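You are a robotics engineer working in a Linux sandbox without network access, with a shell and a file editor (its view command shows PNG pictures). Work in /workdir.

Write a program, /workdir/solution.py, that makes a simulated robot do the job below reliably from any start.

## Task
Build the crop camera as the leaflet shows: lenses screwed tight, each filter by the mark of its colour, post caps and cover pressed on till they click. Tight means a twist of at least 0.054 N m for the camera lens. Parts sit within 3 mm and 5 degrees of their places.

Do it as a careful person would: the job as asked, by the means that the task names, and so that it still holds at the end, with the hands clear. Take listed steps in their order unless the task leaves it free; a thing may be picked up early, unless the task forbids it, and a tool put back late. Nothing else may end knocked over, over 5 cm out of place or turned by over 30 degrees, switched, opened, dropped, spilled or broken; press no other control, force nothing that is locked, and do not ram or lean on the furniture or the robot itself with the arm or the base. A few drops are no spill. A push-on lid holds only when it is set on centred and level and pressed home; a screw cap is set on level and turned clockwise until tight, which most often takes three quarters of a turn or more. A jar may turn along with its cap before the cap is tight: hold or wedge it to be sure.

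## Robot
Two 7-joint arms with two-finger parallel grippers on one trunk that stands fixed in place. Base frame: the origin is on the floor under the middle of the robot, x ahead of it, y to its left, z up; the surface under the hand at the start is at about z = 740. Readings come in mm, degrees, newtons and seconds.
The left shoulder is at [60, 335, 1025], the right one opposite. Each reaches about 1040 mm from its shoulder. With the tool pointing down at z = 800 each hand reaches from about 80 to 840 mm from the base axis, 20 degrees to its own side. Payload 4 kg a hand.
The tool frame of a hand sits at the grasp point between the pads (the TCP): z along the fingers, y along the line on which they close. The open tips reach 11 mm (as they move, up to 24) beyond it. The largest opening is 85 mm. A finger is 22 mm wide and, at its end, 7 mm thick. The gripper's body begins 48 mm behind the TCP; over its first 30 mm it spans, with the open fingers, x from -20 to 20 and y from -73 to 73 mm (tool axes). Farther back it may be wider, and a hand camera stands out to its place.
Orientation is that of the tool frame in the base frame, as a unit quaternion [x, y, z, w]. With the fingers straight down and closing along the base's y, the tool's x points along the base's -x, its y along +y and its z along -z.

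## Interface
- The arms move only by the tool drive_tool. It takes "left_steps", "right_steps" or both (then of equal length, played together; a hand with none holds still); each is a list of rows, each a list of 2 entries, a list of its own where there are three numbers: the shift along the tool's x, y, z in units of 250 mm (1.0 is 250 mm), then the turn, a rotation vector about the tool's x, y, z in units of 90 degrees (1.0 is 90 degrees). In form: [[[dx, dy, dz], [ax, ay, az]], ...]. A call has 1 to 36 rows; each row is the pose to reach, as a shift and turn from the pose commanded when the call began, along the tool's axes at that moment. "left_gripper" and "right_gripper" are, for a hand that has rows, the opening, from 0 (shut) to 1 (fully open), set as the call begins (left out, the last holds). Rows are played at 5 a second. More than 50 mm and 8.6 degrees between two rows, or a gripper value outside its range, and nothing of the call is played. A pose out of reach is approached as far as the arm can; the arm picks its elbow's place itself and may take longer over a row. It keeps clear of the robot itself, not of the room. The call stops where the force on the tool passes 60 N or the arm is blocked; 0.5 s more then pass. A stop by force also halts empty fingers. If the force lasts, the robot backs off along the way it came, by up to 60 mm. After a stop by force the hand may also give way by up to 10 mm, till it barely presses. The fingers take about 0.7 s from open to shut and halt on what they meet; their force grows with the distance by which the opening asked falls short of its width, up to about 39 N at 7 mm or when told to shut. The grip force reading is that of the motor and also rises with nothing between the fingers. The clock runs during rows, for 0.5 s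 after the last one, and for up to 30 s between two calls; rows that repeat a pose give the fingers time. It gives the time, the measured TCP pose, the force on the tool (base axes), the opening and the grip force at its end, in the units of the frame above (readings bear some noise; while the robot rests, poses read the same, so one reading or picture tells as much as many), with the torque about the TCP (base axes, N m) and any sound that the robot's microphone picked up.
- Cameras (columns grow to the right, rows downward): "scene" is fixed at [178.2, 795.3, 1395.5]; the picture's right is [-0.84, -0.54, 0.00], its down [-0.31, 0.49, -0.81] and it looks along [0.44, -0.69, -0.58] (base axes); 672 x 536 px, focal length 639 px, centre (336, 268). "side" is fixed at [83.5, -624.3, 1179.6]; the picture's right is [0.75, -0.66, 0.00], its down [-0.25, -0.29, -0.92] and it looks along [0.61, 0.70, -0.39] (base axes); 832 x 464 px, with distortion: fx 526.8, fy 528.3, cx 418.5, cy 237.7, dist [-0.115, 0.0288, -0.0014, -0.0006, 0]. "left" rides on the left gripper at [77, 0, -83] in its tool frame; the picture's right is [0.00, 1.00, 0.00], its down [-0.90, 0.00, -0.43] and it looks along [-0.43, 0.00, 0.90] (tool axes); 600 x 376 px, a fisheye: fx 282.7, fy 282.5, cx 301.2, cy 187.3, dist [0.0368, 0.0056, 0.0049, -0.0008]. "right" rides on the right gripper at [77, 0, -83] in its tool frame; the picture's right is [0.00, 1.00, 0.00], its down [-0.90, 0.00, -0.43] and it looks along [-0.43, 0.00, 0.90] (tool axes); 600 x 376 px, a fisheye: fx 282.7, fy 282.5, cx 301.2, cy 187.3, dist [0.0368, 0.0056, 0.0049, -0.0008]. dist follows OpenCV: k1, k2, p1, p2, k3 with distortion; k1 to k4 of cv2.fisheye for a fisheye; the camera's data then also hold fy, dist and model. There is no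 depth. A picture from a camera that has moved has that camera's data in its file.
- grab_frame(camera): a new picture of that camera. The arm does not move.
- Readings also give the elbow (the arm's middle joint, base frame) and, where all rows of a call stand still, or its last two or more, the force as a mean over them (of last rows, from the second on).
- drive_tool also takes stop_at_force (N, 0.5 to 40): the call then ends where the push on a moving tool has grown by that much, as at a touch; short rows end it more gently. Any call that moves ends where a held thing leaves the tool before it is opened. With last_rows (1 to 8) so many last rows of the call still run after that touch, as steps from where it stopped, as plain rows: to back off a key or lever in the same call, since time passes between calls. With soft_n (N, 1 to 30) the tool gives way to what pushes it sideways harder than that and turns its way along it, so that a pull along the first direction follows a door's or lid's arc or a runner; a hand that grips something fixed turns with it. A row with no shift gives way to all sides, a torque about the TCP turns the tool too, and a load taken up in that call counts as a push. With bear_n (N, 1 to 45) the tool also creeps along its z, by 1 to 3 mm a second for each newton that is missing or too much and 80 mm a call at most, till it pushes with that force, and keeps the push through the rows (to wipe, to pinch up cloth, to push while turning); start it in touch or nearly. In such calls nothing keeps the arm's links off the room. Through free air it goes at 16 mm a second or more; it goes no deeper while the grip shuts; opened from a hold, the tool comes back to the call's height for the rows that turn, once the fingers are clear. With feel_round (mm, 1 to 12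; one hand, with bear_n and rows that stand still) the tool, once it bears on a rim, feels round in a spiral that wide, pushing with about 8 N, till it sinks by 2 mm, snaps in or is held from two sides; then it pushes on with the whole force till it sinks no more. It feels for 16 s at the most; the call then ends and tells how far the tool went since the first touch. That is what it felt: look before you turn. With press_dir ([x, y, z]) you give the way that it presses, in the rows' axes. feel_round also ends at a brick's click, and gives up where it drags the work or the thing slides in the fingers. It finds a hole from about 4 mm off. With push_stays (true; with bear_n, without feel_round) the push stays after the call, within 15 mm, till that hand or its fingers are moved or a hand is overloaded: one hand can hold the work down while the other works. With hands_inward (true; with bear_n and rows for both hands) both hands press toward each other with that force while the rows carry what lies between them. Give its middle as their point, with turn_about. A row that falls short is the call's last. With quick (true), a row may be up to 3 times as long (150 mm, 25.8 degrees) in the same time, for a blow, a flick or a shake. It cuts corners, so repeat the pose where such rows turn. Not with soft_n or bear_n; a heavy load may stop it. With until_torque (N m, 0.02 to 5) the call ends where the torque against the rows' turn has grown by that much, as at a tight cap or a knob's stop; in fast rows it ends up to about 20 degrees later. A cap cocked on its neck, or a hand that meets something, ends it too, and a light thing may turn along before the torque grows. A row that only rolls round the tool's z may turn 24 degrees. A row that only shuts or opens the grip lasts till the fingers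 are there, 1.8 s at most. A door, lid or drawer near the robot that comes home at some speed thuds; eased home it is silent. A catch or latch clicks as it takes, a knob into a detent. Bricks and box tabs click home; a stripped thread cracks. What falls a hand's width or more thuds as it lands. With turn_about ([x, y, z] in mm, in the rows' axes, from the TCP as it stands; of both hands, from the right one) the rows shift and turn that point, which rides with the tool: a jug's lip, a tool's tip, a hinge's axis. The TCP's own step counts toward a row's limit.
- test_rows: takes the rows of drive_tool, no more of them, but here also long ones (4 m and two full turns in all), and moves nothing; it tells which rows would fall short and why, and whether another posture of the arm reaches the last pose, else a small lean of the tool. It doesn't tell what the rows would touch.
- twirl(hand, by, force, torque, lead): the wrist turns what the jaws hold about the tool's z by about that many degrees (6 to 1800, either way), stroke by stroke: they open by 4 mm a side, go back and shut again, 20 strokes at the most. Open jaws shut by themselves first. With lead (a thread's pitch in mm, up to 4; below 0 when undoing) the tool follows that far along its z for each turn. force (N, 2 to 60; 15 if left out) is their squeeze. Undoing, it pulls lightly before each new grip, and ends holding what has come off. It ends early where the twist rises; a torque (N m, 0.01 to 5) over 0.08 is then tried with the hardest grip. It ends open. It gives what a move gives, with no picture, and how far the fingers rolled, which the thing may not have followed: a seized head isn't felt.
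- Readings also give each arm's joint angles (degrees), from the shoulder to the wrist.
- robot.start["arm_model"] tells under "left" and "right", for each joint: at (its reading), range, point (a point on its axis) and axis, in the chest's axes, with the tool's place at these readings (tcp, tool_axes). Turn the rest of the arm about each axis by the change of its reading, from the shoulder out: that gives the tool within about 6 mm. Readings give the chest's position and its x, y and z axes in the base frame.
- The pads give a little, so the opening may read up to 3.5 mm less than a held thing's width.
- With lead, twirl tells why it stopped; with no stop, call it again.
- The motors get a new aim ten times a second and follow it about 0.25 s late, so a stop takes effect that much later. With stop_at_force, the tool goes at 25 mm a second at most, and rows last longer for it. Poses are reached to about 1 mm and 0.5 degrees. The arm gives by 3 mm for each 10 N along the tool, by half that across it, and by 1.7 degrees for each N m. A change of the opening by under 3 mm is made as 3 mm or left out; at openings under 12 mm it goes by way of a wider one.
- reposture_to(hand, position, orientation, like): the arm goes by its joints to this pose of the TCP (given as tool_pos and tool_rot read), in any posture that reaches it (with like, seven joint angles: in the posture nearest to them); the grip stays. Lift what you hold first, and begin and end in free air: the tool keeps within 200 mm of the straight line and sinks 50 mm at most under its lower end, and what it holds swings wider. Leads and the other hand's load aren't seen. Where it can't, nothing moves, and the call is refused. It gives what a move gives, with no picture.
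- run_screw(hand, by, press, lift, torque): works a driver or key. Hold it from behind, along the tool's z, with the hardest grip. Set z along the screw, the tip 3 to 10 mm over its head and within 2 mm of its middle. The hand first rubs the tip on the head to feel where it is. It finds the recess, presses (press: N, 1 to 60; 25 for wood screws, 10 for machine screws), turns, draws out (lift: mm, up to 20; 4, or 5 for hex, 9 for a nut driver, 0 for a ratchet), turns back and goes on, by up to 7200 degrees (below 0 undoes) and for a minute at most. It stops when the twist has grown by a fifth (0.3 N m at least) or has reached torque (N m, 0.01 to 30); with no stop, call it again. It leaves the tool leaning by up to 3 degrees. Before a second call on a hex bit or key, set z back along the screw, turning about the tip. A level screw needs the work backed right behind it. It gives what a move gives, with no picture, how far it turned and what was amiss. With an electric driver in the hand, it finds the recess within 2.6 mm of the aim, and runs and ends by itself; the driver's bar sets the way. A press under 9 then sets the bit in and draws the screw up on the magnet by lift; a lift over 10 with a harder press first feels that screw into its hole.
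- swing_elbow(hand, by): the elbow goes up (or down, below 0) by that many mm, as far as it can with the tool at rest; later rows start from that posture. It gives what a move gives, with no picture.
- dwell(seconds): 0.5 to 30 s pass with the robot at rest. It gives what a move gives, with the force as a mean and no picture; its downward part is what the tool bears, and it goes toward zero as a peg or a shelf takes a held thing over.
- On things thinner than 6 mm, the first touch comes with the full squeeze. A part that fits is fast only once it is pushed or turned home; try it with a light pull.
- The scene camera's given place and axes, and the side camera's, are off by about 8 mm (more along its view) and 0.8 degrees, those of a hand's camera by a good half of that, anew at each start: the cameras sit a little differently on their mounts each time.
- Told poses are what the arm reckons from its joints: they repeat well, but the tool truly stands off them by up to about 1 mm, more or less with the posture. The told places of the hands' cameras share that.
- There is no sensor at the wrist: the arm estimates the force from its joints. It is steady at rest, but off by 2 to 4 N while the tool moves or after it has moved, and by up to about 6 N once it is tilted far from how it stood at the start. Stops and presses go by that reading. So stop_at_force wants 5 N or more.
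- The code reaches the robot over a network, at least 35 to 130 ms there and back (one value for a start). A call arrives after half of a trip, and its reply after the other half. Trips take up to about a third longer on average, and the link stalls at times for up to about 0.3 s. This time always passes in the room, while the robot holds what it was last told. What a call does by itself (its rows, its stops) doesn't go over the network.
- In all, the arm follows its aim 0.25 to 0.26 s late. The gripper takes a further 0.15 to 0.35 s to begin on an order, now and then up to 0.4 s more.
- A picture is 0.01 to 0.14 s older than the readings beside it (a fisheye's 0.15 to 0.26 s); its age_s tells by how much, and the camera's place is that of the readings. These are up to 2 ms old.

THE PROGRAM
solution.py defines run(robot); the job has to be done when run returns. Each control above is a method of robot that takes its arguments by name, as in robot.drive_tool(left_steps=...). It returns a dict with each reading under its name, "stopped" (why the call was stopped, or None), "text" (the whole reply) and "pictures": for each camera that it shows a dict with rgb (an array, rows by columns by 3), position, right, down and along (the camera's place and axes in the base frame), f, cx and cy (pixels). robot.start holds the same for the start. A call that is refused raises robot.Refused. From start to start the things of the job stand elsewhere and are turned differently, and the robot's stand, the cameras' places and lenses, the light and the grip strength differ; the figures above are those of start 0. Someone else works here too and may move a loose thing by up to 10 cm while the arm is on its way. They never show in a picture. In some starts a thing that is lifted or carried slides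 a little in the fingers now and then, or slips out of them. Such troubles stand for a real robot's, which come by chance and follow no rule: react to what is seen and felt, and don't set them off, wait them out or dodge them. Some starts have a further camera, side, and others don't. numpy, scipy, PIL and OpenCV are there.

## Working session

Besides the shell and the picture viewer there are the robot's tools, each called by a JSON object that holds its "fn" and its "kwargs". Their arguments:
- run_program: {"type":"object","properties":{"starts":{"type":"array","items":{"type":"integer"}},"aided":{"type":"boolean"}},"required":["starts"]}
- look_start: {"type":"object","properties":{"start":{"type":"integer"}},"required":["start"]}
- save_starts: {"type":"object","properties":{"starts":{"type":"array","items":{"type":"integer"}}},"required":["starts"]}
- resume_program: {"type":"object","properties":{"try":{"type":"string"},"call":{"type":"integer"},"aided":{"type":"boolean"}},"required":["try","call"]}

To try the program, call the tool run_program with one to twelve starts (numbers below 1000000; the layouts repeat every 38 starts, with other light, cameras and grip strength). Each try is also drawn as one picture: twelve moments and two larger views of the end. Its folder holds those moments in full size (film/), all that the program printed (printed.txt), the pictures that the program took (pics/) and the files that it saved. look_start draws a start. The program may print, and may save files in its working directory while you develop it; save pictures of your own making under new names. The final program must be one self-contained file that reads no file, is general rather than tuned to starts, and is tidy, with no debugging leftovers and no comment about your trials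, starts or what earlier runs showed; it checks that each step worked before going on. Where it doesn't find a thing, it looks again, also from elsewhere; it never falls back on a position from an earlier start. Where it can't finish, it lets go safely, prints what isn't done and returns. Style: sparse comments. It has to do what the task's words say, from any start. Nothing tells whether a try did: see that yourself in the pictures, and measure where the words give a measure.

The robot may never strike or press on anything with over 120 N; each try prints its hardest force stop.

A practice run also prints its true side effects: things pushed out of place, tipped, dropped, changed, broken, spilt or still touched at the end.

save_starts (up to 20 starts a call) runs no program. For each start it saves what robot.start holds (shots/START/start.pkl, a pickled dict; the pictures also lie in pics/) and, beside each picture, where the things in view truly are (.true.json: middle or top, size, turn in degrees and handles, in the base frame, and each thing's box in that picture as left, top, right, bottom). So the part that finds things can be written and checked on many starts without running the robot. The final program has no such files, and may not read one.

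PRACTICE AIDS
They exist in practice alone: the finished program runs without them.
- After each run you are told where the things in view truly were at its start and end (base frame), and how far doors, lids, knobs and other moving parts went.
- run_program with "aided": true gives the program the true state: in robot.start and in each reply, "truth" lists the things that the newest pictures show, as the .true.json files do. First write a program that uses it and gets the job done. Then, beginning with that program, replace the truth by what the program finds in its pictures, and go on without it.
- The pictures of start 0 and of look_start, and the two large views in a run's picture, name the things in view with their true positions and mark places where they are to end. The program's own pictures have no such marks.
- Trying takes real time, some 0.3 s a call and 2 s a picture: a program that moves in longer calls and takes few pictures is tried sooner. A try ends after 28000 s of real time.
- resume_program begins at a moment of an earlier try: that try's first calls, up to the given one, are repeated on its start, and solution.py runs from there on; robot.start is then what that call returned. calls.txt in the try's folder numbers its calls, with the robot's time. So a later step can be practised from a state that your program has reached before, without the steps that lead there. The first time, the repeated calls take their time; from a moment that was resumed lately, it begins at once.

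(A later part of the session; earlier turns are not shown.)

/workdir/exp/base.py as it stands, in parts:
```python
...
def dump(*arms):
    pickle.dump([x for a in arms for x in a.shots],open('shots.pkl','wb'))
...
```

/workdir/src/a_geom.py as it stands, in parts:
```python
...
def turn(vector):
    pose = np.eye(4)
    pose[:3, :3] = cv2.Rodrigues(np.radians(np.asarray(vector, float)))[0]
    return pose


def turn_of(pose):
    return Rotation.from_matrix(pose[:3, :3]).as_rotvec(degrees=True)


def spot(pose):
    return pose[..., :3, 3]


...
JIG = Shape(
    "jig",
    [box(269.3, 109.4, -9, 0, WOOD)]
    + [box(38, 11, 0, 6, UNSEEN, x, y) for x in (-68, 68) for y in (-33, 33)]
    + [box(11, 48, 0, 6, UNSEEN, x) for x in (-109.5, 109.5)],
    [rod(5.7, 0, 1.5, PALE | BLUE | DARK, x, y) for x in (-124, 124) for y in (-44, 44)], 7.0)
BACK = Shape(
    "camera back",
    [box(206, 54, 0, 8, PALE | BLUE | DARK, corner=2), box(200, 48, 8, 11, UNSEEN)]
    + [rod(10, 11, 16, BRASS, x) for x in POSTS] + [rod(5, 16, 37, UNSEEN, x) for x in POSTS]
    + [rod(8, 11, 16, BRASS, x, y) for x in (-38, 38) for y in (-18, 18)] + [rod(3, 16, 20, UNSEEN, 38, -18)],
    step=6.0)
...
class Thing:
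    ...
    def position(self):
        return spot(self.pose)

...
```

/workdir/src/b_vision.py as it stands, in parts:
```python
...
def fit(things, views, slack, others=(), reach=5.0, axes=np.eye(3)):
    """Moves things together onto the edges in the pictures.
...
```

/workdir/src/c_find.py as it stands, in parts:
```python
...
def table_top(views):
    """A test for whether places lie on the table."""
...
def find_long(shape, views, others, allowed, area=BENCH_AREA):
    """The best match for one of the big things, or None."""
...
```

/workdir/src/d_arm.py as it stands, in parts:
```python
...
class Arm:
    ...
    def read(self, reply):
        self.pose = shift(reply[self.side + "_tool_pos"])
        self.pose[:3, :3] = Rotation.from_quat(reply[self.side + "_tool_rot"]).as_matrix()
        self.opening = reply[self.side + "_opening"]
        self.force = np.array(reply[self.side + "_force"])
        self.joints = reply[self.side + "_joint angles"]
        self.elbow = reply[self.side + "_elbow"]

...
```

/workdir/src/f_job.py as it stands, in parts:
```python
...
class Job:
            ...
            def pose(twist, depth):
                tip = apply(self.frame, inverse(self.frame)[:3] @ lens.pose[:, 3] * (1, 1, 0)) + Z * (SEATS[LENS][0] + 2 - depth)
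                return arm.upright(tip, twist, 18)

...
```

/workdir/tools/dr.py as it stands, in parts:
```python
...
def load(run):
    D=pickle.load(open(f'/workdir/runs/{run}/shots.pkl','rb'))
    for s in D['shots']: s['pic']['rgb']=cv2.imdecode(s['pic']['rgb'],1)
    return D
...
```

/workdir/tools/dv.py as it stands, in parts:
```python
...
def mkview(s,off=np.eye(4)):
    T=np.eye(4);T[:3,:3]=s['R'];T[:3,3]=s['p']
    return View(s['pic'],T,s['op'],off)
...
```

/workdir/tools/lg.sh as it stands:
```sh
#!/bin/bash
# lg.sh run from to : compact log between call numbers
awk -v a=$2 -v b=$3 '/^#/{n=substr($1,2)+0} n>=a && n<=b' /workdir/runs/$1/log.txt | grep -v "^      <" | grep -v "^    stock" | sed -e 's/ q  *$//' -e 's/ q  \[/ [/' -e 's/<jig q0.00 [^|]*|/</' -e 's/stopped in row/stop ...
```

```bash
cd /workdir && tools/lg.sh 020_start2 120 222 190 | grep -v "work\|evidence\|plan \|travel"; tools/lg.sh 020_start2 606 616 190
```

```text
    load <post cap q0.12 609.8,-85.1,814.8 t0 y-170 | ERR 6.8,-5.1,-46.2 t3 y77> change 0.14,-0.01,0.04 S36
#122 229s r line_up/move 4 [610.6,-85.3,817.3 yaw 145 tilt 0 roll 0] F 3,2,2 op 11.2   
    load <post cap q0.13 611.2,-85.7,798.3 t0 y-167 | ERR 7.2,-5.7,-46.7 t3 y77> change 0.22,-0.05,0.08 S37
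#124 230s r line_up/move 3 [610.7,-85.4,815.5 yaw 145 tilt 0 roll 0] F 2,2,1 op 11.2   
#125 233s r set_in/creep 9 [610.4,-86.2,808.6 yaw 145 tilt 0 roll 0] F 2,-1,-0 op 11.2   ['stop 8: force']
    down 4.73 
#126 234s r set_in/creep 5 [610.5,-86.2,808.6 yaw 145 tilt 0 roll 0] F 3,-1,-1 op 11.2   ['stop 5: force']
    down 4.73 
#127 251s r set_in/feel 3 [611.9,-85.2,808.9 yaw 145 tilt 0 roll 0] F -5,-3,9 op 11.2   ['the right tool went since the first touch: [1.3, 0.8, 0.2]']
    felt 1.35,1.09,5.03 
#128 253s r set_in/move 4 [613.0,-86.0,833.9 yaw 144 tilt 0 roll -0] F 4,2,-2 op 11.2   
    goal 0.00 [610.5,-86.3,803.9 yaw 145 tilt 0 roll -0] 
    load <post cap q0.15 610.3,-86.4,814.8 t0 y-117 | ERR 7.3,-5.4,-46.2 t3 y77> change -0.50,-0.08,-0.19 S38
#132 257s r line_up/move 4 [610.9,-86.8,817.6 yaw 145 tilt 0 roll 0] F 2,0,0 op 11.2   
    load <post cap q0.13 611.0,-86.9,798.9 t0 y-118 | ERR 7.0,-4.9,-46.1 t3 y77> change -0.34,-0.03,-0.13 S39
#134 258s r line_up/move 3 [611.0,-86.8,815.6 yaw 145 tilt 0 roll 0] F 1,0,1 op 11.2   
#135 260s r set_in/creep 9 [610.5,-86.8,808.4 yaw 145 tilt 0 roll 0] F 3,1,0 op 11.2   ['stop 8: force']
    down 4.53 
#136 262s r set_in/creep 5 [610.6,-86.8,808.5 yaw 145 tilt 0 roll 0] F 2,1,1 op 11.2   ['stop 5: force']
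    down 4.63 
#137 276s r set_in/feel 3 [607.5,-93.5,803.3 yaw 145 tilt 0 roll -0] F 2,1,1 op 11.2   ['the right tool went since the first touch: [-3.1, -6.7, -5.4]', 'stop 3: it sank and bears again, or 
    felt -3.09,-7.04,-0.57 
#138 277s r let_go/grip 1 [606.1,-96.7,800.7 yaw 145 tilt 0 roll 0] F 0,-3,-0 op 32.5   
#139 279s r attempt/let_go 5 [607.8,-93.2,848.6 yaw 145 tilt 0 roll -0] F 2,0,-2 op 22.3   
#140 282s r check_seat/move 5 [607.8,-93.4,847.8 yaw 145 tilt 0 roll -0] F 1,1,-2 op 85.2   
    check <post cap q0.13 608.5,-85.8,786.4 t1 y-35 | ERR 112.5,-22.8,39.4 t180 y-81> -2.75,0.76,1.39 S40
    UNSURE 
    check <post cap q0.12 605.1,-86.1,785.0 t1 y0 | ERR 109.1,-23.1,38.0 t180 y-81> -6.01,0.12,0.01 S41
    UNSURE 
    check <post cap q0.06 606.9,-85.6,785.3 t1 y-2 | ERR 110.9,-22.6,38.3 t180 y-81> -3.94,0.16,0.27 S42
    UNSURE 
    update <lens q0.66 671.7,-169.6,748.6 t90 y95 | ERR 0.7,-0.6,-0.4 t90 y-175> S44
    update <lens q0.56 578.7,-221.9,748.7 t90 y107 | ERR 0.7,-0.9,-0.3 t90 y106> S44
    TROUBLE the post cap does not sit in its place 
#150 295s r recover/grip 1 [565.4,-52.1,925.6 yaw 144 tilt 14 roll -0] F 3,-1,1 op 85.2   
    update <post cap q0.83 496.6,-63.4,747.0 t180 y147 | ERR 0.6,-0.4,-0.0 t180 y-81> S45
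    update <post cap q0.75 496.6,-63.4,746.9 t180 y-123 | ERR 0.6,-0.4,-0.1 t180 y-81> S46
#155 304s r pick/grip 1 [509.2,-70.5,800.2 yaw 150 tilt 22 roll 0] F -1,0,-1 op 25.1   
#156 305s r pick/move 2 [509.9,-70.8,789.3 yaw 150 tilt 22 roll 0] F 3,0,1 op 25.1   
#157 308s r pick/creep 8 [509.2,-71.1,767.3 yaw 150 tilt 22 roll 0] F 1,-1,1 op 25.1   
#158 309s r pick/grip 1 [509.7,-70.9,768.1 yaw 150 tilt 22 roll -0] F 2,0,2 op 14.9   
#159 311s r attempt/pick 7 [509.7,-71.0,806.2 yaw 150 tilt 22 roll 0] F 1,0,-1 op 14.9   
    load <post cap q0.38 496.5,-63.4,785.3 t180 y-10 | ERR 0.5,-0.4,0.3 t180 y-81> change -0.12,0.03,-0.16 S47
    goal inf None 
    goal 17.90 [479.5,-101.8,762.6 yaw 120 tilt 68 roll -0] 
    load <post cap q0.34 489.9,-120.2,766.3 t90 y120 | ERR -0.1,-0.2,-0.7 t90 y-151> change -0.72,0.04,-0.06 S48
#163 316s r put_down/move 1 [479.5,-101.9,778.0 yaw 120 tilt 68 roll 0] F 2,3,1 op 14.9   
#164 318s r put_down/creep 8 [479.9,-101.9,762.9 yaw 120 tilt 68 roll 0] F 2,3,-1 op 14.9   ['stop 8: force']
#165 320s r let_go/grip 1 [479.9,-101.9,762.9 yaw 120 tilt 68 roll -0] F 2,3,-1 op 21.7   
#166 321s r put_down/let_go 5 [480.0,-101.7,807.6 yaw 120 tilt 68 roll 0] F 1,1,-0 op 21.7   
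    DETOUR post cap 
    update <post cap q0.59 488.5,-120.7,747.4 t90 y-151 | ERR 0.5,0.3,0.4 t87 y-152> S49
    update <post cap q0.42 488.6,-120.3,746.7 t0 y127 | ERR 0.6,0.7,-0.3 t87 y-152> S50
    update <post cap q0.48 488.6,-120.6,747.3 t90 y-59 | ERR 0.6,0.4,0.3 t87 y-152> S51
    update <post cap q0.46 488.3,-120.6,746.8 t0 y161 | ERR 0.3,0.4,-0.2 t87 y-152> S52
    update <post cap q0.51 488.4,-120.5,746.7 t0 y155 | ERR 0.4,0.5,-0.3 t87 y-152> S53
#177 340s r pick/grip 1 [488.7,-120.8,798.8 yaw -60 tilt 0 roll -0] F 2,-0,-1 op 25.1   
#178 341s r pick/move 2 [487.8,-120.1,788.6 yaw -60 tilt 0 roll -0] F 4,1,2 op 25.1   
#179 343s r pick/creep 8 [488.0,-120.1,767.3 yaw -60 tilt 0 roll -0] F 2,1,2 op 25.1   
#180 344s r pick/grip 1 [488.1,-120.4,767.3 yaw -60 tilt 0 roll -0] F 2,1,2 op 14.9   
#181 346s r attempt/pick 7 [488.3,-121.1,805.0 yaw -60 tilt 0 roll -0] F 2,1,-0 op 14.9   
    load <post cap q0.22 488.3,-121.3,784.3 t0 y177 | ERR 0.3,-0.3,-0.7 t87 y-152> change 0.08,-0.03,0.11 S54
    goal 0.01 [610.7,-85.5,805.6 yaw -60 tilt 0 roll 0] 
    load <post cap q0.12 610.5,-86.6,815.9 t0 y168 | ERR 0.5,-0.6,-0.1 t87 y-151> change -0.14,-0.05,-0.02 S55
#185 350s r line_up/move 4 [610.0,-85.5,819.2 yaw -60 tilt 0 roll 0] F 2,1,1 op 14.9   
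    load <post cap q0.25 610.1,-85.6,798.5 t0 y51 | ERR 0.1,-0.6,-1.5 t87 y-152> change 0.14,-0.04,0.13 S56
#187 351s r line_up/move 3 [610.0,-85.7,817.4 yaw -60 tilt 0 roll 0] F 2,0,0 op 14.9   
#188 353s r set_in/creep 9 [610.3,-85.4,812.8 yaw -60 tilt 0 roll 0] F 1,-0,2 op 14.9   ['stop 6: force']
    down 7.22 
#189 354s r set_in/creep 7 [610.6,-85.1,812.8 yaw -60 tilt 0 roll 0] F 1,-1,1 op 14.9   ['stop 6: force']
    down 7.22 
#190 370s r set_in/feel 3 [623.5,-77.2,804.1 yaw -59 tilt 0 roll -0] F 1,0,1 op 14.9   ['the right tool went since the first touch: [12.7, 7.6, -8.6]', 'stop 3: it sank and bears again, or i
    felt 13.18,8.36,-1.48 
#191 371s r let_go/grip 1 [624.2,-77.0,803.9 yaw -59 tilt 0 roll -0] F 4,2,-0 op 22.9   
#192 373s r attempt/let_go 5 [622.8,-77.3,849.0 yaw -59 tilt 0 roll -0] F 2,0,-0 op 22.3   
#193 375s r check_seat/move 5 [623.6,-77.0,849.0 yaw -59 tilt 0 roll -0] F 1,1,0 op 85.2   
    check <post cap q0.11 611.6,-87.8,786.3 t1 y116 | ERR -147.4,-47.8,39.3 t87 y110> 2.13,-1.28,1.26 S57
    UNSURE 
    check <post cap q0.03 609.7,-86.2,785.0 t0 y-25 | ERR -149.3,-46.2,38.0 t87 y110> -0.10,0.05,0.00 S58
    UNSURE 
    check <post cap q0.03 609.9,-86.4,785.0 t0 y-120 | ERR -149.1,-46.4,38.0 t87 y110> 0.10,0.18,-0.01 S59
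    UNSURE 
    update <lens q0.65 671.3,-169.7,748.6 t90 y96 | ERR 0.3,-0.7,-0.4 t90 y-175> S61
    update <lens q0.55 578.5,-222.2,748.7 t90 y107 | ERR 0.5,-1.2,-0.3 t90 y106> S61
    update <red filter q0.78 531.9,-170.5,745.8 t0 y49 | ERR -0.1,-0.5,-0.2 t0 y112> S61
    TROUBLE the post cap does not sit in its place 
#204 389s r recover/grip 1 [589.4,-33.7,926.0 yaw 111 tilt 14 roll -0] F 0,1,-1 op 85.2   
    update <post cap q0.47 758.7,-39.9,747.4 t90 y-73 | ERR -0.3,0.1,0.4 t87 y110> S62
    update <post cap q0.51 759.4,-39.7,747.3 t90 y-71 | ERR 0.4,0.3,0.3 t87 y110> S63
#209 397s r pick/grip 1 [756.5,-40.9,800.4 yaw -163 tilt 15 roll -0] F 1,-1,-0 op 23.6   
#210 398s r pick/move 2 [757.0,-41.5,790.3 yaw -161 tilt 15 roll -0] F 2,0,0 op 23.6   
#211 400s r pick/creep 8 [756.6,-41.4,767.8 yaw -161 tilt 15 roll -0] F 2,1,0 op 23.6   
#212 402s r pick/grip 1 [756.8,-41.6,768.8 yaw -161 tilt 15 roll -0] F 1,1,-0 op 14.9   
#213 404s r attempt/pick 7 [756.6,-41.4,806.4 yaw -161 tilt 15 roll -0] F 0,1,-2 op 14.9   
    load <post cap q0.14 759.8,-40.1,784.9 t90 y-71 | ERR 0.8,-0.1,-0.1 t87 y111> change 0.34,-0.16,0.11 S64
    goal inf None 
    goal 11.30 [492.2,-31.3,769.0 yaw 150 tilt 0 roll -0] 
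    load <post cap q0.08 489.8,-31.2,767.4 t90 y-120 | ERR 0.8,-0.2,-0.6 t72 y68> change 0.36,0.02,0.13 S65
#217 407s r put_down/move 1 [492.1,-32.0,783.2 yaw 150 tilt 0 roll 0] F 2,-0,2 op 14.9   
#218 410s r put_down/creep 8 [492.1,-32.0,770.0 yaw 150 tilt 0 roll 0] F 2,-1,1 op 14.9   ['stop 8: force']
#219 411s r let_go/grip 1 [492.2,-32.1,770.1 yaw 150 tilt 0 roll -0] F 1,0,-1 op 20.5   
#220 413s r put_down/let_go 5 [492.0,-32.2,815.6 yaw 150 tilt 0 roll -0] F 0,-0,-2 op 20.5   
    DETOUR post cap 
    update <post cap q0.49 489.5,-29.4,747.4 t90 y-119 | ERR 0.5,-0.4,0.4 t87 y62> S66
#606 1148s r attempt/let_go 5 [611.1,-1.3,847.2 yaw 90 tilt 0 roll 0] F 3,2,-3 op 68.5   
#607 1150s r check_seat/move 5 [611.2,-1.2,847.2 yaw 90 tilt 0 roll 0] F 4,1,-2 op 85.2   
    work 0.81 264 < ERR 0.4,-1.0,0.0 t0 y-90> 
    work 0.84 164 < ERR 0.5,-1.0,0.0 t0 y-90> 
    check <cover q0.84 610.5,-1.0,780.8 t0 y-90 | ERR 0.5,-1.0,0.8 t0 y-90> 0.02,-0.06,0.33 S136
#609 1151s r press/travel 3 [611.3,-1.5,845.4 yaw 90 tilt 0 roll 0] F 1,2,-1 op 0.0 q 25,57,-15,54,13,71,-128 e1258  
#610 1154s r press/creep 13 [611.5,-0.9,825.5 yaw 90 tilt 0 roll 0] F 3,2,0 op 0.0   ['stop 13: force']
#611 1156s r press/move 4 [611.6,-0.7,825.4 yaw 90 tilt 0 roll 0] F 2,1,4 op 0.0   
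#612 1157s r press/move 4 [611.5,-0.7,825.2 yaw 90 tilt 0 roll -0] F 1,0,9 op 0.0   
#613 1159s r press/move 4 [612.3,0.2,824.5 yaw 90 tilt 1 roll -0] F 3,0,1 op 0.0   ['heard: snap', 'stop 4: the force on the tool passed its limit at 60 N (the readings are from after the st
    TROUBLE right arm: stop 4: the force on the tool passed its limit at 60 N (the readings are from after the stop); the commanded pose is now the measured one 
#614 1160s r recover/grip 1 [612.9,-0.2,825.2 yaw 90 tilt 1 roll -1] F 3,1,0 op 5.9   
#615 1161s r recover/move 4 [612.4,-0.9,866.1 yaw 90 tilt 1 roll -1] F 2,2,-3 op 5.9   
#616 1165s r park/travel 16 [379.6,-451.0,999.9 yaw 40 tilt 0 roll 0] F 3,3,-0 op 5.9 q -19,8,3,107,-1,65,-118 e1442  
END sim 1165 real 2046 cpu 81 elbow 986 ['#141 UNSURE', '#143 UNSURE', '#145 UNSURE', '#149 TROUBLE the post cap does not sit in its place', '#166 DETOUR post cap', '#194 UNSURE', '#197 UNSU
```

```bash
cd /workdir && tools/lg.sh 020_start2 105 120 190 | grep -v "work\|evidence"; python3 tools/dr.py 020_start2 4 300 33:update 34:update 35:load 36:load 49:update 50:update 51:update 52:update 53:update 54:load 55:load 56:load
```

```text
#105 192s r pick/move 2 [375.6,-53.1,787.3 yaw 165 tilt 0 roll -0] F 0,-1,1 op 25.7   
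#106 194s r pick/creep 8 [375.0,-52.7,765.6 yaw 165 tilt 0 roll -0] F 1,2,2 op 25.7   
#107 195s r pick/grip 1 [375.0,-52.7,765.7 yaw 165 tilt 0 roll -0] F 1,2,2 op 14.9   
#108 197s r attempt/pick 7 [375.7,-53.2,803.2 yaw 165 tilt 0 roll -0] F 0,0,-0 op 14.9   
    load <post cap q0.36 376.2,-53.3,784.3 t0 y1 | ERR 0.2,-0.3,0.3 t0 y83> change 0.01,-0.00,0.09 S33
    goal 0.01 [610.7,-84.3,803.9 yaw 145 tilt 0 roll -0] 
#110 200s r line_up/travel 8 [611.1,-84.2,833.3 yaw 145 tilt 0 roll 0] F 2,0,-1 op 11.2 q 37,53,28,68,-24,65,-44 e1278  
    load <post cap q0.13 611.9,-84.8,814.2 t0 y-114 | ERR 7.9,-5.8,-46.8 t3 y77> change 0.51,-0.01,0.20 S34
#112 201s r line_up/move 4 [609.4,-85.4,817.7 yaw 145 tilt 0 roll 0] F 2,2,-0 op 11.2   
    load <post cap q0.14 609.9,-85.9,798.8 t0 y-109 | ERR 6.9,-5.9,-46.2 t3 y77> change 0.19,0.02,0.06 S35
#114 203s r line_up/move 3 [609.6,-85.5,815.1 yaw 145 tilt 0 roll 0] F 4,2,1 op 11.2   
#115 205s r set_in/creep 9 [609.8,-85.5,808.7 yaw 145 tilt 0 roll 0] F 1,2,3 op 11.2   ['stop 6: force']
    down 4.83 
#116 206s r set_in/creep 5 [610.0,-85.4,808.7 yaw 145 tilt 0 roll 0] F 1,2,3 op 11.2   ['stop 5: force']
    down 4.83 
#117 223s r set_in/feel 3 [610.4,-85.0,808.6 yaw 145 tilt 0 roll 0] F -1,-4,7 op 11.2   ['the right tool went since the first touch: [0.2, 0.7, -0.1]']
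    felt 0.68,0.74,4.73 
#118 225s r set_in/move 4 [610.7,-83.0,833.7 yaw 145 tilt 0 roll 0] F 4,1,-2 op 11.2   
    goal 0.00 [609.7,-85.7,803.9 yaw 145 tilt 0 roll -0] 
#119 226s r line_up/travel 3 [610.5,-84.2,829.2 yaw 145 tilt 0 roll 0] F 3,0,0 op 11.2 q 36,53,26,68,-23,64,-44 e1278  
#120 227s r travel/move 3 [609.3,-84.7,833.7 yaw 145 tilt 0 roll 0] F 3,0,-2 op 11.2   
    load <post cap q0.12 609.8,-85.1,814.8 t0 y-170 | ERR 6.8,-5.1,-46.2 t3 y77> change 0.14,-0.01,0.04 S36
```

View /workdir/v/a.png

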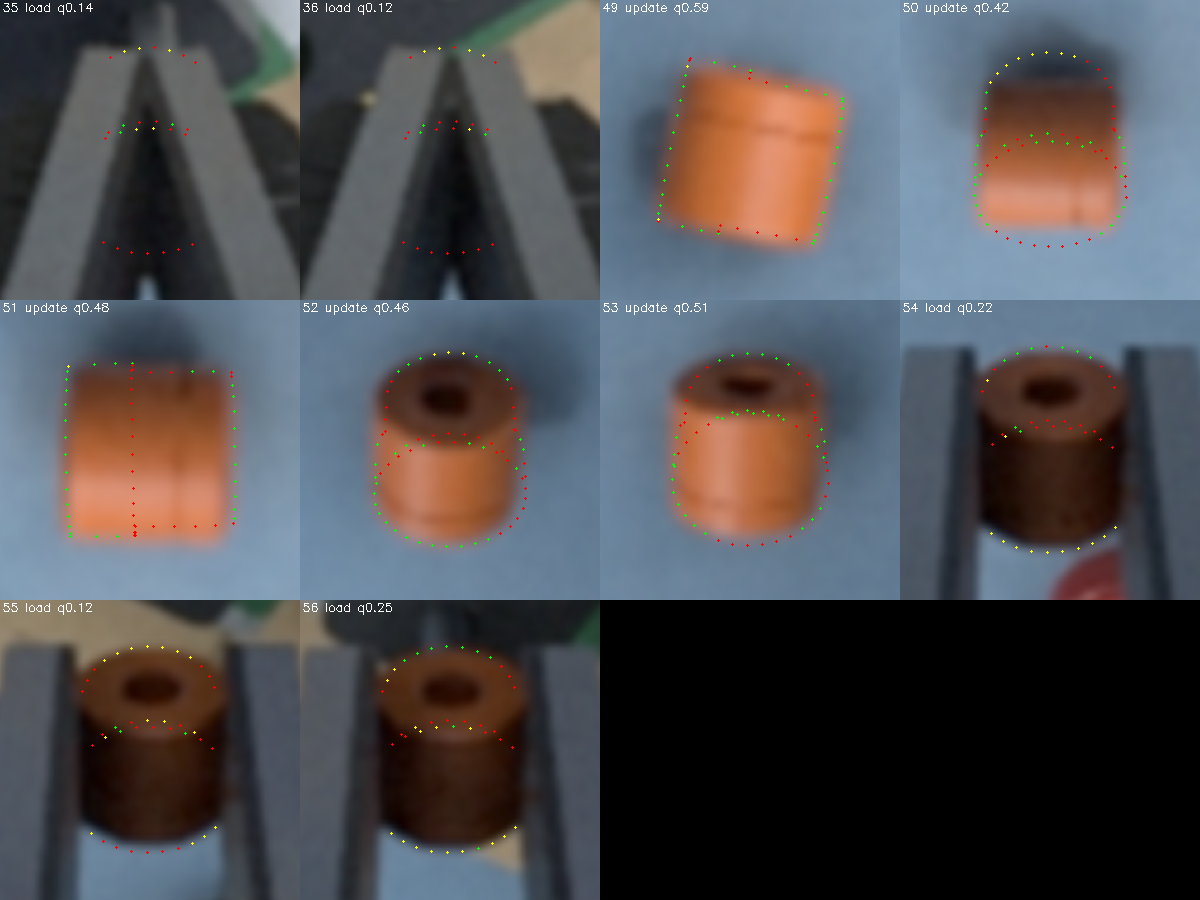

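```bash
cd /workdir && tools/lg.sh 020_start1 56 108 170 | grep -v "evidence\|plan \|travel\|update <\(lens q\|post\|.* filter\)"; tools/lg.sh 020_start1 178 200 170 | grep -v "evidence\|plan \|travel\|update"
```

```text
#56 112s r pick/grip 1 [758.2,-16.4,799.9 yaw -106 tilt 22 roll -0] F -2,-3,5 op 36.4   
#57 114s r pick/move 2 [758.5,-16.0,789.9 yaw -106 tilt 22 roll 0] F -0,-2,2 op 36.4   
#58 116s r pick/creep 8 [758.4,-15.7,767.3 yaw -106 tilt 22 roll 0] F -2,-2,6 op 36.4   
#59 117s r pick/grip 1 [759.0,-16.2,768.6 yaw -106 tilt 22 roll 0] F -1,-3,6 op 26.0   
#60 119s r attempt/pick 7 [758.4,-16.2,806.5 yaw -106 tilt 22 roll 0] F -1,-3,3 op 0.0   ['stop 7: the held thing left the tool']
    TROUBLE right arm: stop 7: the held thing left the tool; the commanded pose is now the measured one 
#61 120s r recover/grip 1 [758.3,-16.3,806.4 yaw -106 tilt 22 roll 0] F -1,-3,3 op 6.0   
#62 122s r recover/move 4 [758.0,-15.7,846.4 yaw -106 tilt 22 roll 0] F -1,-1,3 op 6.0   
    fallen <cover q0.32 888.7,48.6,755.0 t12 y90 | ERR 100.7,261.6,-7.0 t0 y-84> S22
    update <lens mount q0.58 773.7,62.1,745.3 t0 y66 | ERR 5.7,-1.9,0.3 t0 y-114> S23
    update <lens mount q0.63 772.2,62.0,745.1 t0 y66 | ERR 4.2,-2.0,0.1 t0 y-114> S24
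#71 139s r pick/grip 1 [749.2,6.2,801.0 yaw 66 tilt 15 roll -0] F -0,-1,4 op 36.4   
#72 140s r pick/move 2 [747.1,5.8,790.2 yaw 66 tilt 15 roll -0] F -1,-1,2 op 36.4   
#73 142s r pick/creep 8 [746.9,5.9,767.9 yaw 66 tilt 15 roll -0] F -1,-0,4 op 36.4   
#74 143s r pick/grip 1 [747.0,5.9,768.4 yaw 66 tilt 15 roll -0] F -1,-1,4 op 26.0   
#75 145s r attempt/pick 7 [747.0,5.6,806.5 yaw 66 tilt 15 roll 0] F 0,-2,-0 op 26.0   
    load <lens mount q0.25 772.3,61.3,782.8 t1 y64 | ERR 0.3,-0.7,-0.2 t0 y-114> change 0.13,-0.39,-0.12 S25
    goal 0.38 [657.1,-116.1,795.3 yaw 91 tilt 15 roll 0] 
    load <lens mount q0.29 655.7,-54.5,813.1 t1 y88 | ERR -0.3,-0.5,0.1 t0 y-89> change 0.19,-0.42,-0.22 S26
    work 0.60 148 < ERR 4.6,-0.2,0.0 t0 y-90> 
    work 0.52 61 < ERR 4.6,-0.2,0.0 t0 y-90> 
#79 149s r line_up/move 4 [665.3,-111.7,820.7 yaw 91 tilt 15 roll -0] F -0,-2,3 op 26.0   
    load <lens mount q0.31 665.1,-50.5,797.4 t1 y88 | ERR 0.1,-0.5,0.4 t0 y-89> change 0.15,-0.48,-0.21 S27
    work 0.50 183 < ERR 4.7,-0.5,0.0 t0 y-90> 
    work 0.34 93 < ERR 4.7,-0.4,0.0 t0 y-90> 
#81 151s r line_up/move 3 [666.8,-112.1,818.5 yaw 93 tilt 15 roll -1] F -2,-2,-1 op 26.0   
#82 152s r set_in/creep 15 [667.4,-111.6,814.4 yaw 93 tilt 15 roll -0] F -2,-0,2 op 26.0   ['stop 5: force']
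    down 19.32 
#83 154s r set_in/creep 13 [667.7,-110.9,811.2 yaw 93 tilt 15 roll -0] F -0,-1,4 op 26.0   ['stop 7: force']
    down 16.12 
#84 172s r set_in/feel 3 [668.3,-110.5,811.0 yaw 94 tilt 15 roll -1] F 3,-3,8 op 26.0   ['the right tool went since the first touch: [1.0, 0.4, -0.5]']
    felt 1.39,1.21,15.92 
#85 173s r set_in/move 6 [664.4,-107.8,844.8 yaw 94 tilt 15 roll -1] F 2,-1,-1 op 26.0   
    goal 1.48 [666.9,-111.7,795.1 yaw 93 tilt 15 roll -1] 
    load <lens mount q0.14 662.4,-47.9,812.3 t2 y91 | ERR -0.6,2.1,14.3 t14 y-87> change -0.96,0.04,-0.12 S28
    work 0.45 159 < ERR 7.9,2.8,-15.0 t8 y-92> 
    work 0.13 71 < ERR 7.9,2.8,-15.0 t8 y-92> 
#89 178s r line_up/move 4 [666.8,-110.1,819.5 yaw 93 tilt 16 roll -0] F 0,-2,1 op 26.0   
    load <lens mount q0.13 664.2,-49.3,796.3 t0 y91 | ERR 0.2,-0.3,8.3 t8 y-87> change 0.69,0.13,0.31 S29
    work 0.36 184 < ERR 5.7,1.1,-6.0 t3 y-91> 
    work 0.10 94 < ERR 5.7,1.1,-6.0 t3 y-91> 
#91 179s r line_up/move 3 [666.5,-109.8,817.6 yaw 93 tilt 16 roll -0] F 0,-1,-0 op 26.0   
#92 181s r set_in/creep 15 [667.1,-110.0,816.3 yaw 93 tilt 16 roll -0] F -1,-1,3 op 26.0   ['stop 5: force']
    down 21.22 
#93 183s r set_in/creep 14 [669.5,-110.9,813.5 yaw 93 tilt 16 roll -0] F -2,-1,3 op 26.0   ['stop 8: force']
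    down 18.42 
#94 193s r set_in/feel 3 [674.3,-111.8,797.9 yaw 97 tilt 20 roll -3] F -2,-2,5 op 26.0   ['the right tool went since the first touch: [4.8, -0.7, -15.7]', 'stop 3: it san
    felt 7.44,-0.68,2.82 
#95 195s r let_go/grip 1 [674.3,-111.8,798.0 yaw 97 tilt 20 roll -3] F -2,-1,4 op 32.8   
#96 196s r attempt/let_go 5 [672.6,-115.7,842.0 yaw 97 tilt 20 roll -3] F 1,-1,3 op 32.8   
#97 198s r check_seat/move 5 [672.7,-115.8,842.3 yaw 97 tilt 20 roll -3] F 1,-1,4 op 85.2   
    work 0.38 492 < ERR 4.8,-0.3,0.0 t0 y-90> 
    work 0.26 344 < ERR 4.6,-0.1,0.0 t0 y-90> 
    check <lens mount q0.17 665.3,-49.9,772.9 t1 y-90 | ERR -2.7,-0.9,-7.1 t13 y-84> 0.72,0.22,0.91 S30
    UNSURE 
    work 0.38 389 < ERR 4.9,1.2,0.0 t0 y-90> 
    work 0.25 305 < ERR 4.9,1.4,0.0 t0 y-90> 
    check <lens mount q0.16 664.7,-47.5,776.2 t4 y-91 | ERR -3.3,1.5,-3.8 t13 y-84> -0.13,1.17,4.25 S31
    UNSURE 
    work 0.13 497 < ERR 4.9,1.4,0.0 t0 y-90> 
    work 0.08 348 < ERR 4.9,1.4,0.0 t0 y-90> 
    check <lens mount q0.18 667.0,-44.9,774.2 t1 y-89 | ERR -1.0,4.1,-5.8 t13 y-84> 2.16,3.77,2.19 S32
    UNSURE 
    fallen <lens mount q0.35 666.2,-43.8,779.7 t14 y96 | ERR -1.8,5.2,-0.3 t13 y-84> S34
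    TROUBLE the lens mount does not sit in its place 
#108 215s r recover/grip 1 [687.2,-101.2,912.6 yaw -67 tilt 14 roll -0] F -2,-0,3 op 85.2   
    load <post cap q0.09 660.3,36.9,815.3 t0 y-57 | ERR 0.3,-0.1,-0.7 t0 y-56> change 0.18,-0.02,0.09 S57
    work 0.60 472 < ERR -0.5,5.6,0.0 t0 y-90> 
    work 0.55 329 < ERR -0.5,5.5,0.0 t0 y-90> 
#181 351s r line_up/move 4 [659.3,41.4,819.7 yaw -165 tilt 0 roll 0] F -1,-1,3 op 14.8   
    load <post cap q0.16 659.9,41.5,799.0 t0 y-60 | ERR 0.9,0.5,-1.0 t0 y-56> change 0.78,-0.04,0.26 S58
    work 0.58 456 < ERR -0.5,5.4,0.0 t0 y-90> 
    work 0.53 318 < ERR -0.6,5.3,0.0 t0 y-90> 
#183 352s r line_up/move 3 [659.0,41.3,817.5 yaw -165 tilt 0 roll 0] F -2,-2,3 op 14.8   
#184 354s r set_in/creep 9 [659.4,41.9,812.8 yaw -165 tilt 0 roll 0] F -1,-2,2 op 14.8   ['stop 7: force']
    down 7.36 
#185 356s r set_in/creep 7 [659.1,42.2,812.8 yaw -165 tilt 0 roll 0] F -1,-2,2 op 14.8   ['stop 7: force']
    down 7.36 
#186 365s r set_in/feel 3 [652.1,52.1,803.5 yaw -165 tilt 1 roll 1] F -3,-1,3 op 14.8   ['the right tool went since the first touch: [-7.0, 9.8, -9.3]', 'stop 3: it sank 
    felt -6.87,10.78,-1.94 
#187 367s r let_go/grip 1 [652.3,52.7,803.4 yaw -165 tilt 1 roll 1] F -2,1,1 op 22.4   
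#188 368s r attempt/let_go 5 [652.0,53.8,848.4 yaw -165 tilt 1 roll 1] F 0,-0,2 op 22.4   
#189 371s r check_seat/move 5 [652.0,53.6,848.1 yaw -165 tilt 1 roll 1] F 0,-0,2 op 85.2   
    work 0.51 562 < ERR -0.3,5.6,0.0 t0 y-90> 
    work 0.47 415 < ERR -0.2,5.5,0.0 t0 y-90> 
    check <post cap q0.19 657.1,44.6,785.0 t2 y-66 | ERR 42.1,-20.4,29.0 t90 y-26> -2.33,4.14,0.01 S59
    UNSURE 
    work 0.56 523 < ERR -0.6,5.9,0.0 t0 y-90> 
    work 0.52 372 < ERR -0.6,5.8,0.0 t0 y-90> 
    check <post cap q0.03 658.8,40.3,785.0 t0 y53 | ERR 43.8,-24.7,29.0 t90 y-26> -0.37,-0.51,-0.04 S60
    UNSURE 
    work 0.35 515 < ERR -4.8,7.0,0.0 t0 y-90> 
    work 0.35 384 < ERR -4.8,6.9,0.0 t0 y-90> 
    check <post cap q0.17 652.1,42.6,784.9 t0 y7 | ERR 37.1,-22.4,28.9 t90 y-26> -2.88,0.65,-0.11 S61
    UNSURE 
    TROUBLE the post cap does not sit in its place 
#200 385s r recover/grip 1 [600.8,27.2,926.1 yaw -165 tilt 14 roll -0] F -1,-2,4 op 85.2   
```

```bash
cd /workdir && grep calibrated runs/020*/log.txt | cut -c10-170; python3 tools/dr.py 020_start1 3 600 6:raw 7:raw 8:raw 9:raw 10:raw 11:raw 26:full 57:full 14:full
```

```text
start1/log.txt:    calibrated right 2.50,1.24,2.58 -0.06,0.15,-0.20 <jig q0.00 658.2,-54.8,767.0 t0 y-90 | ERR -1.8,-4.8,0.0 t0 y-90> 
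start1/log.txt:    calibrated left -1.62,3.08,3.25 0.22,-0.03,-0.03 <jig q0.00 660.2,-49.8,767.0 t0 y-90 | ERR 0.2,0.2,0.0 t0 y-90> 
start10/log.txt:    calibrated right -3.82,-3.66,-2.18 0.06,-0.44,-0.21 <jig q0.00 660.1,-0.7,767.0 t0 y-90 | ERR 0.1,-0.7,0.0 t0 y-90> 
start10/log.txt:    calibrated left -0.80,0.85,-1.74 0.31,-0.26,-0.24 <jig q0.00 660.0,-0.1,767.0 t0 y-90 | ERR -0.0,-0.1,0.0 t0 y-90> 
start11/log.txt:    calibrated right 0.17,0.36,3.52 0.19,-0.41,-0.07 <jig q0.00 710.2,-50.4,767.0 t0 y-90 | ERR 0.2,-0.4,0.0 t0 y-90> 
start11/log.txt:    calibrated left 5.23,-0.30,-0.71 0.18,0.05,-0.43 <jig q0.00 710.1,-51.1,767.0 t0 y-90 | ERR 0.1,-1.1,0.0 t0 y-90> 
start14/log.txt:    calibrated right 2.32,-1.96,3.92 -0.21,0.52,-0.80 <jig q0.00 708.1,53.6,767.0 t0 y-89 | ERR -1.9,3.6,0.0 t0 y-90> 
start14/log.txt:    calibrated left 4.45,-1.29,-1.37 0.07,0.25,-0.21 <jig q0.00 709.9,49.9,767.0 t0 y-90 | ERR -0.1,-0.1,0.0 t0 y-90> 
start16/log.txt:    calibrated right 1.07,-1.05,0.82 0.19,-0.03,-0.08 <jig q0.00 609.8,150.0,767.0 t0 y-90 | ERR -0.2,-0.0,0.0 t0 y-90> 
start16/log.txt:    calibrated left -2.57,3.63,-5.00 0.10,0.03,-0.28 <jig q0.00 609.1,148.9,767.0 t0 y-90 | ERR -0.9,-1.1,0.0 t0 y-90> 
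start18/log.txt:    calibrated right 0.73,1.80,4.92 -0.17,-0.21,-0.27 <jig q0.00 660.3,49.7,767.0 t0 y-90 | ERR 0.3,-0.3,0.0 t0 y-90> 
start18/log.txt:    calibrated left -3.20,-0.54,2.75 0.14,0.33,-0.17 <jig q0.00 660.2,49.7,767.0 t0 y-90 | ERR 0.2,-0.3,0.0 t0 y-90> 
start2/log.txt:    calibrated right -0.96,-2.53,-0.25 -0.02,0.05,0.16 <jig q0.00 609.9,-0.5,767.0 t0 y-90 | ERR -0.1,-0.5,0.0 t0 y-90> 
start2/log.txt:    calibrated left 3.70,3.24,-7.00 -0.02,0.01,0.14 <jig q0.00 609.9,0.4,767.0 t0 y-90 | ERR -0.1,0.4,0.0 t0 y-90> 
start20/log.txt:    calibrated right 4.12,3.23,1.31 -0.21,0.01,-0.10 <jig q0.00 611.1,-0.3,767.0 t0 y-90 | ERR 1.1,-0.3,0.0 t0 y-90> 
start20/log.txt:    calibrated left 0.72,2.93,-4.56 0.18,0.10,-0.28 <jig q0.00 609.5,0.3,767.0 t0 y-90 | ERR -0.5,0.3,0.0 t0 y-90> 
start22/log.txt:    calibrated right -3.84,0.77,-3.04 -0.08,-0.29,0.39 <jig q0.00 609.7,149.6,767.0 t0 y-90 | ERR -0.3,-0.4,0.0 t0 y-90> 
start22/log.txt:    calibrated left 6.15,0.27,6.75 -0.40,0.10,-0.31 <jig q0.00 609.7,150.6,767.0 t0 y-90 | ERR -0.3,0.6,0.0 t0 y-90> 
start33/log.txt:    calibrated right 0.52,-7.51,-5.78 -0.10,0.26,0.15 <jig q0.00 710.4,-0.7,767.0 t0 y-90 | ERR 0.4,-0.7,0.0 t0 y-90> 
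start33/log.txt:    calibrated left 1.76,5.72,0.94 0.32,0.03,-0.28 <jig q0.00 710.1,-0.4,767.0 t0 y-90 | ERR 0.1,-0.4,0.0 t0 y-90> 
start5/log.txt:    calibrated right 1.38,1.34,-5.42 -0.18,-0.17,0.02 <jig q0.00 659.8,99.3,767.0 t0 y-90 | ERR -0.2,-0.7,0.0 t0 y-90> 
start5/log.txt:    calibrated left 1.70,1.54,-0.52 0.10,-0.01,-0.01 <jig q0.00 660.4,99.6,767.0 t0 y-90 | ERR 0.4,-0.4,0.0 t0 y-90> 
start8/log.txt:    calibrated right -3.61,0.97,4.50 -0.40,0.47,0.21 <jig q0.00 659.8,100.2,767.0 t0 y-90 | ERR -0.2,0.2,0.0 t0 y-90> 
start8/log.txt:    calibrated left -0.66,-1.95,14.22 -0.11,-0.11,0.47 <jig q0.00 660.0,100.0,767.0 t0 y-90 | ERR 0.0,0.0,0.0 t0 y-90> 
```

View /workdir/v/a.png

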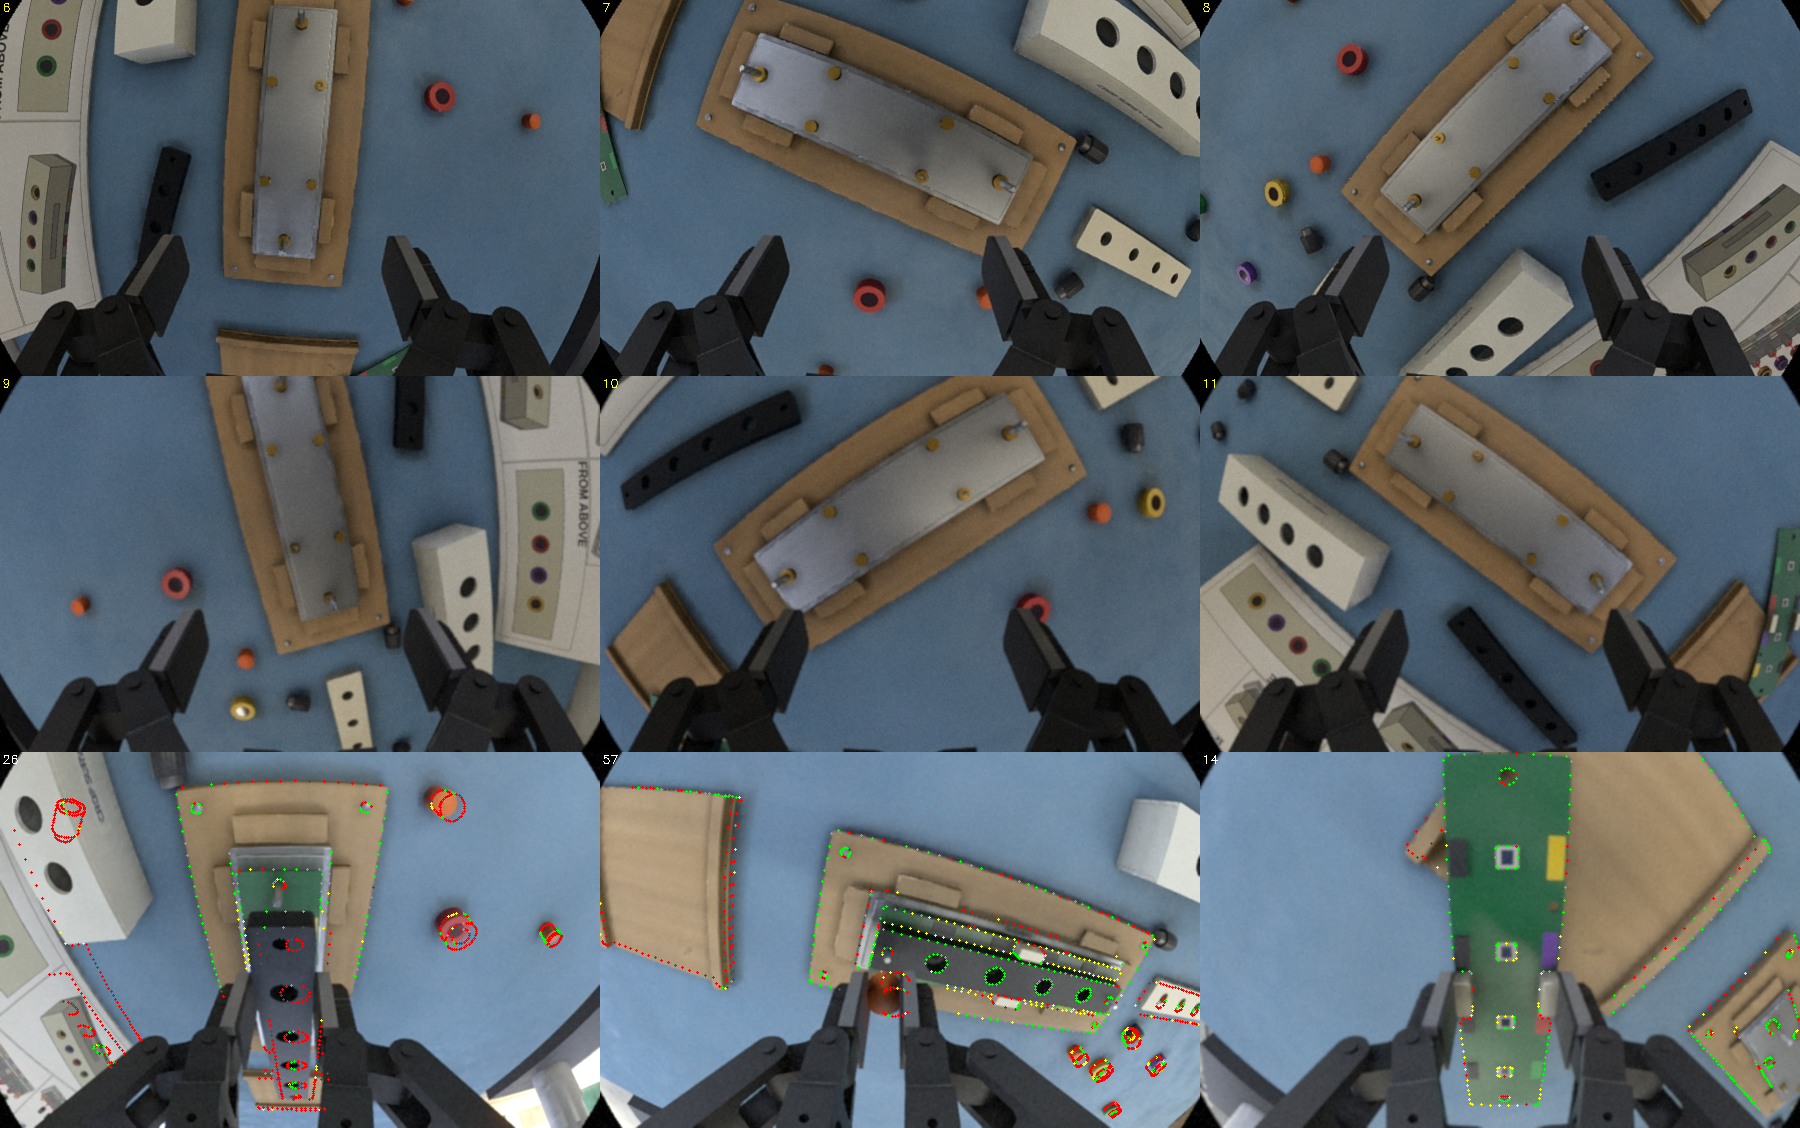

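```bash
cd /workdir && cat > tools/c1.py <<'EOF'
exec(open('/workdir/tools/dr.py').read().split("if __name__")[0])
def first(run):
    f=f'/workdir/exp/first_{run}.pkl'
    if not os.path.exists(f):
        D=pickle.load(open(f'/workdir/runs/{run}/shots.pkl','rb'));pickle.dump(D['shots'][:12],open(f,'wb'))
    S=pickle.load(open(f,'rb'))
    for s in S: s['pic']['rgb']=cv2.imdecode(s['pic']['rgb'],1)
    back=[t for s in S for t in s['truth'] if 'back' in t['name']][0]
    return S,np.array(back['centre'])
if __name__=='__main__':
  for run in sys.argv[1:]:
    S,c=first(run)
    V=[mkview(s) for s in S[:6]]
    on=table_top(V);jig=find_long(JIG,V,[],on)
    if jig.pose[:2, 1] @ jig.position[:2] < 0: jig.pose=jig.pose@turn(Z*180)
    print(run,'jig',jig.position-c,jig.quality)
    for h in('right',):
        for i,s in enumerate(S):
            if s['hand']!=h: continue
            v=mkview(s)
            r=fit([jig,Thing(BACK,jig.pose)],[v],(6,6,6,.5,.5,1),reach=8)
            print(i,'q%.2f'%r.quality,r.count,spot(r.motion@jig.pose)-c+(0,0,18),turn_of(r.motion))
EOF
python3 tools/c1.py 020_start1 020_start14
```

```text
020_start1 jig [  1.75  -6.25 -18.12] 0.49499592139721244
3 q0.70 236 [-3.24 -8.5   1.4 ] [-0.08 -0.08  0.23]
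4 q0.11 72 [ 1.12 -8.43 -3.89] [ 0.06  0.02 -0.04]
5 q0.37 287 [ 1.12 -1.72  1.93] [0.32 0.04 0.05]
6 q0.87 271 [ 8.27 -2.05  2.44] [ 0.04 -0.15  0.11]
7 q0.40 293 [-1.53 -3.95  2.89] [ 0.16 -0.21  0.12]
8 q0.85 286 [-7.74 -4.69  2.22] [-0.01  0.17  0.07]
020_start14 jig [ -2.32   7.13 -17.58] 0.4809391804888444
3 q0.46 171 [ 3.33 -6.45 -0.44] [ 0.03 -0.   -0.28]
4 q0.00 0 [-2.32  7.13  0.42] [0. 0. 0.]
5 q0.74 305 [1.22 7.73 7.18] [0.13 0.   0.01]
6 q0.11 254 [ 0.08  5.71 -2.36] [0.18 0.03 0.36]
7 q0.83 271 [-3.74  6.52  4.42] [ 0.33 -0.13 -0.05]
8 q0.36 284 [-4.89  1.93  3.41] [ 0.18  0.27 -0.01]
```

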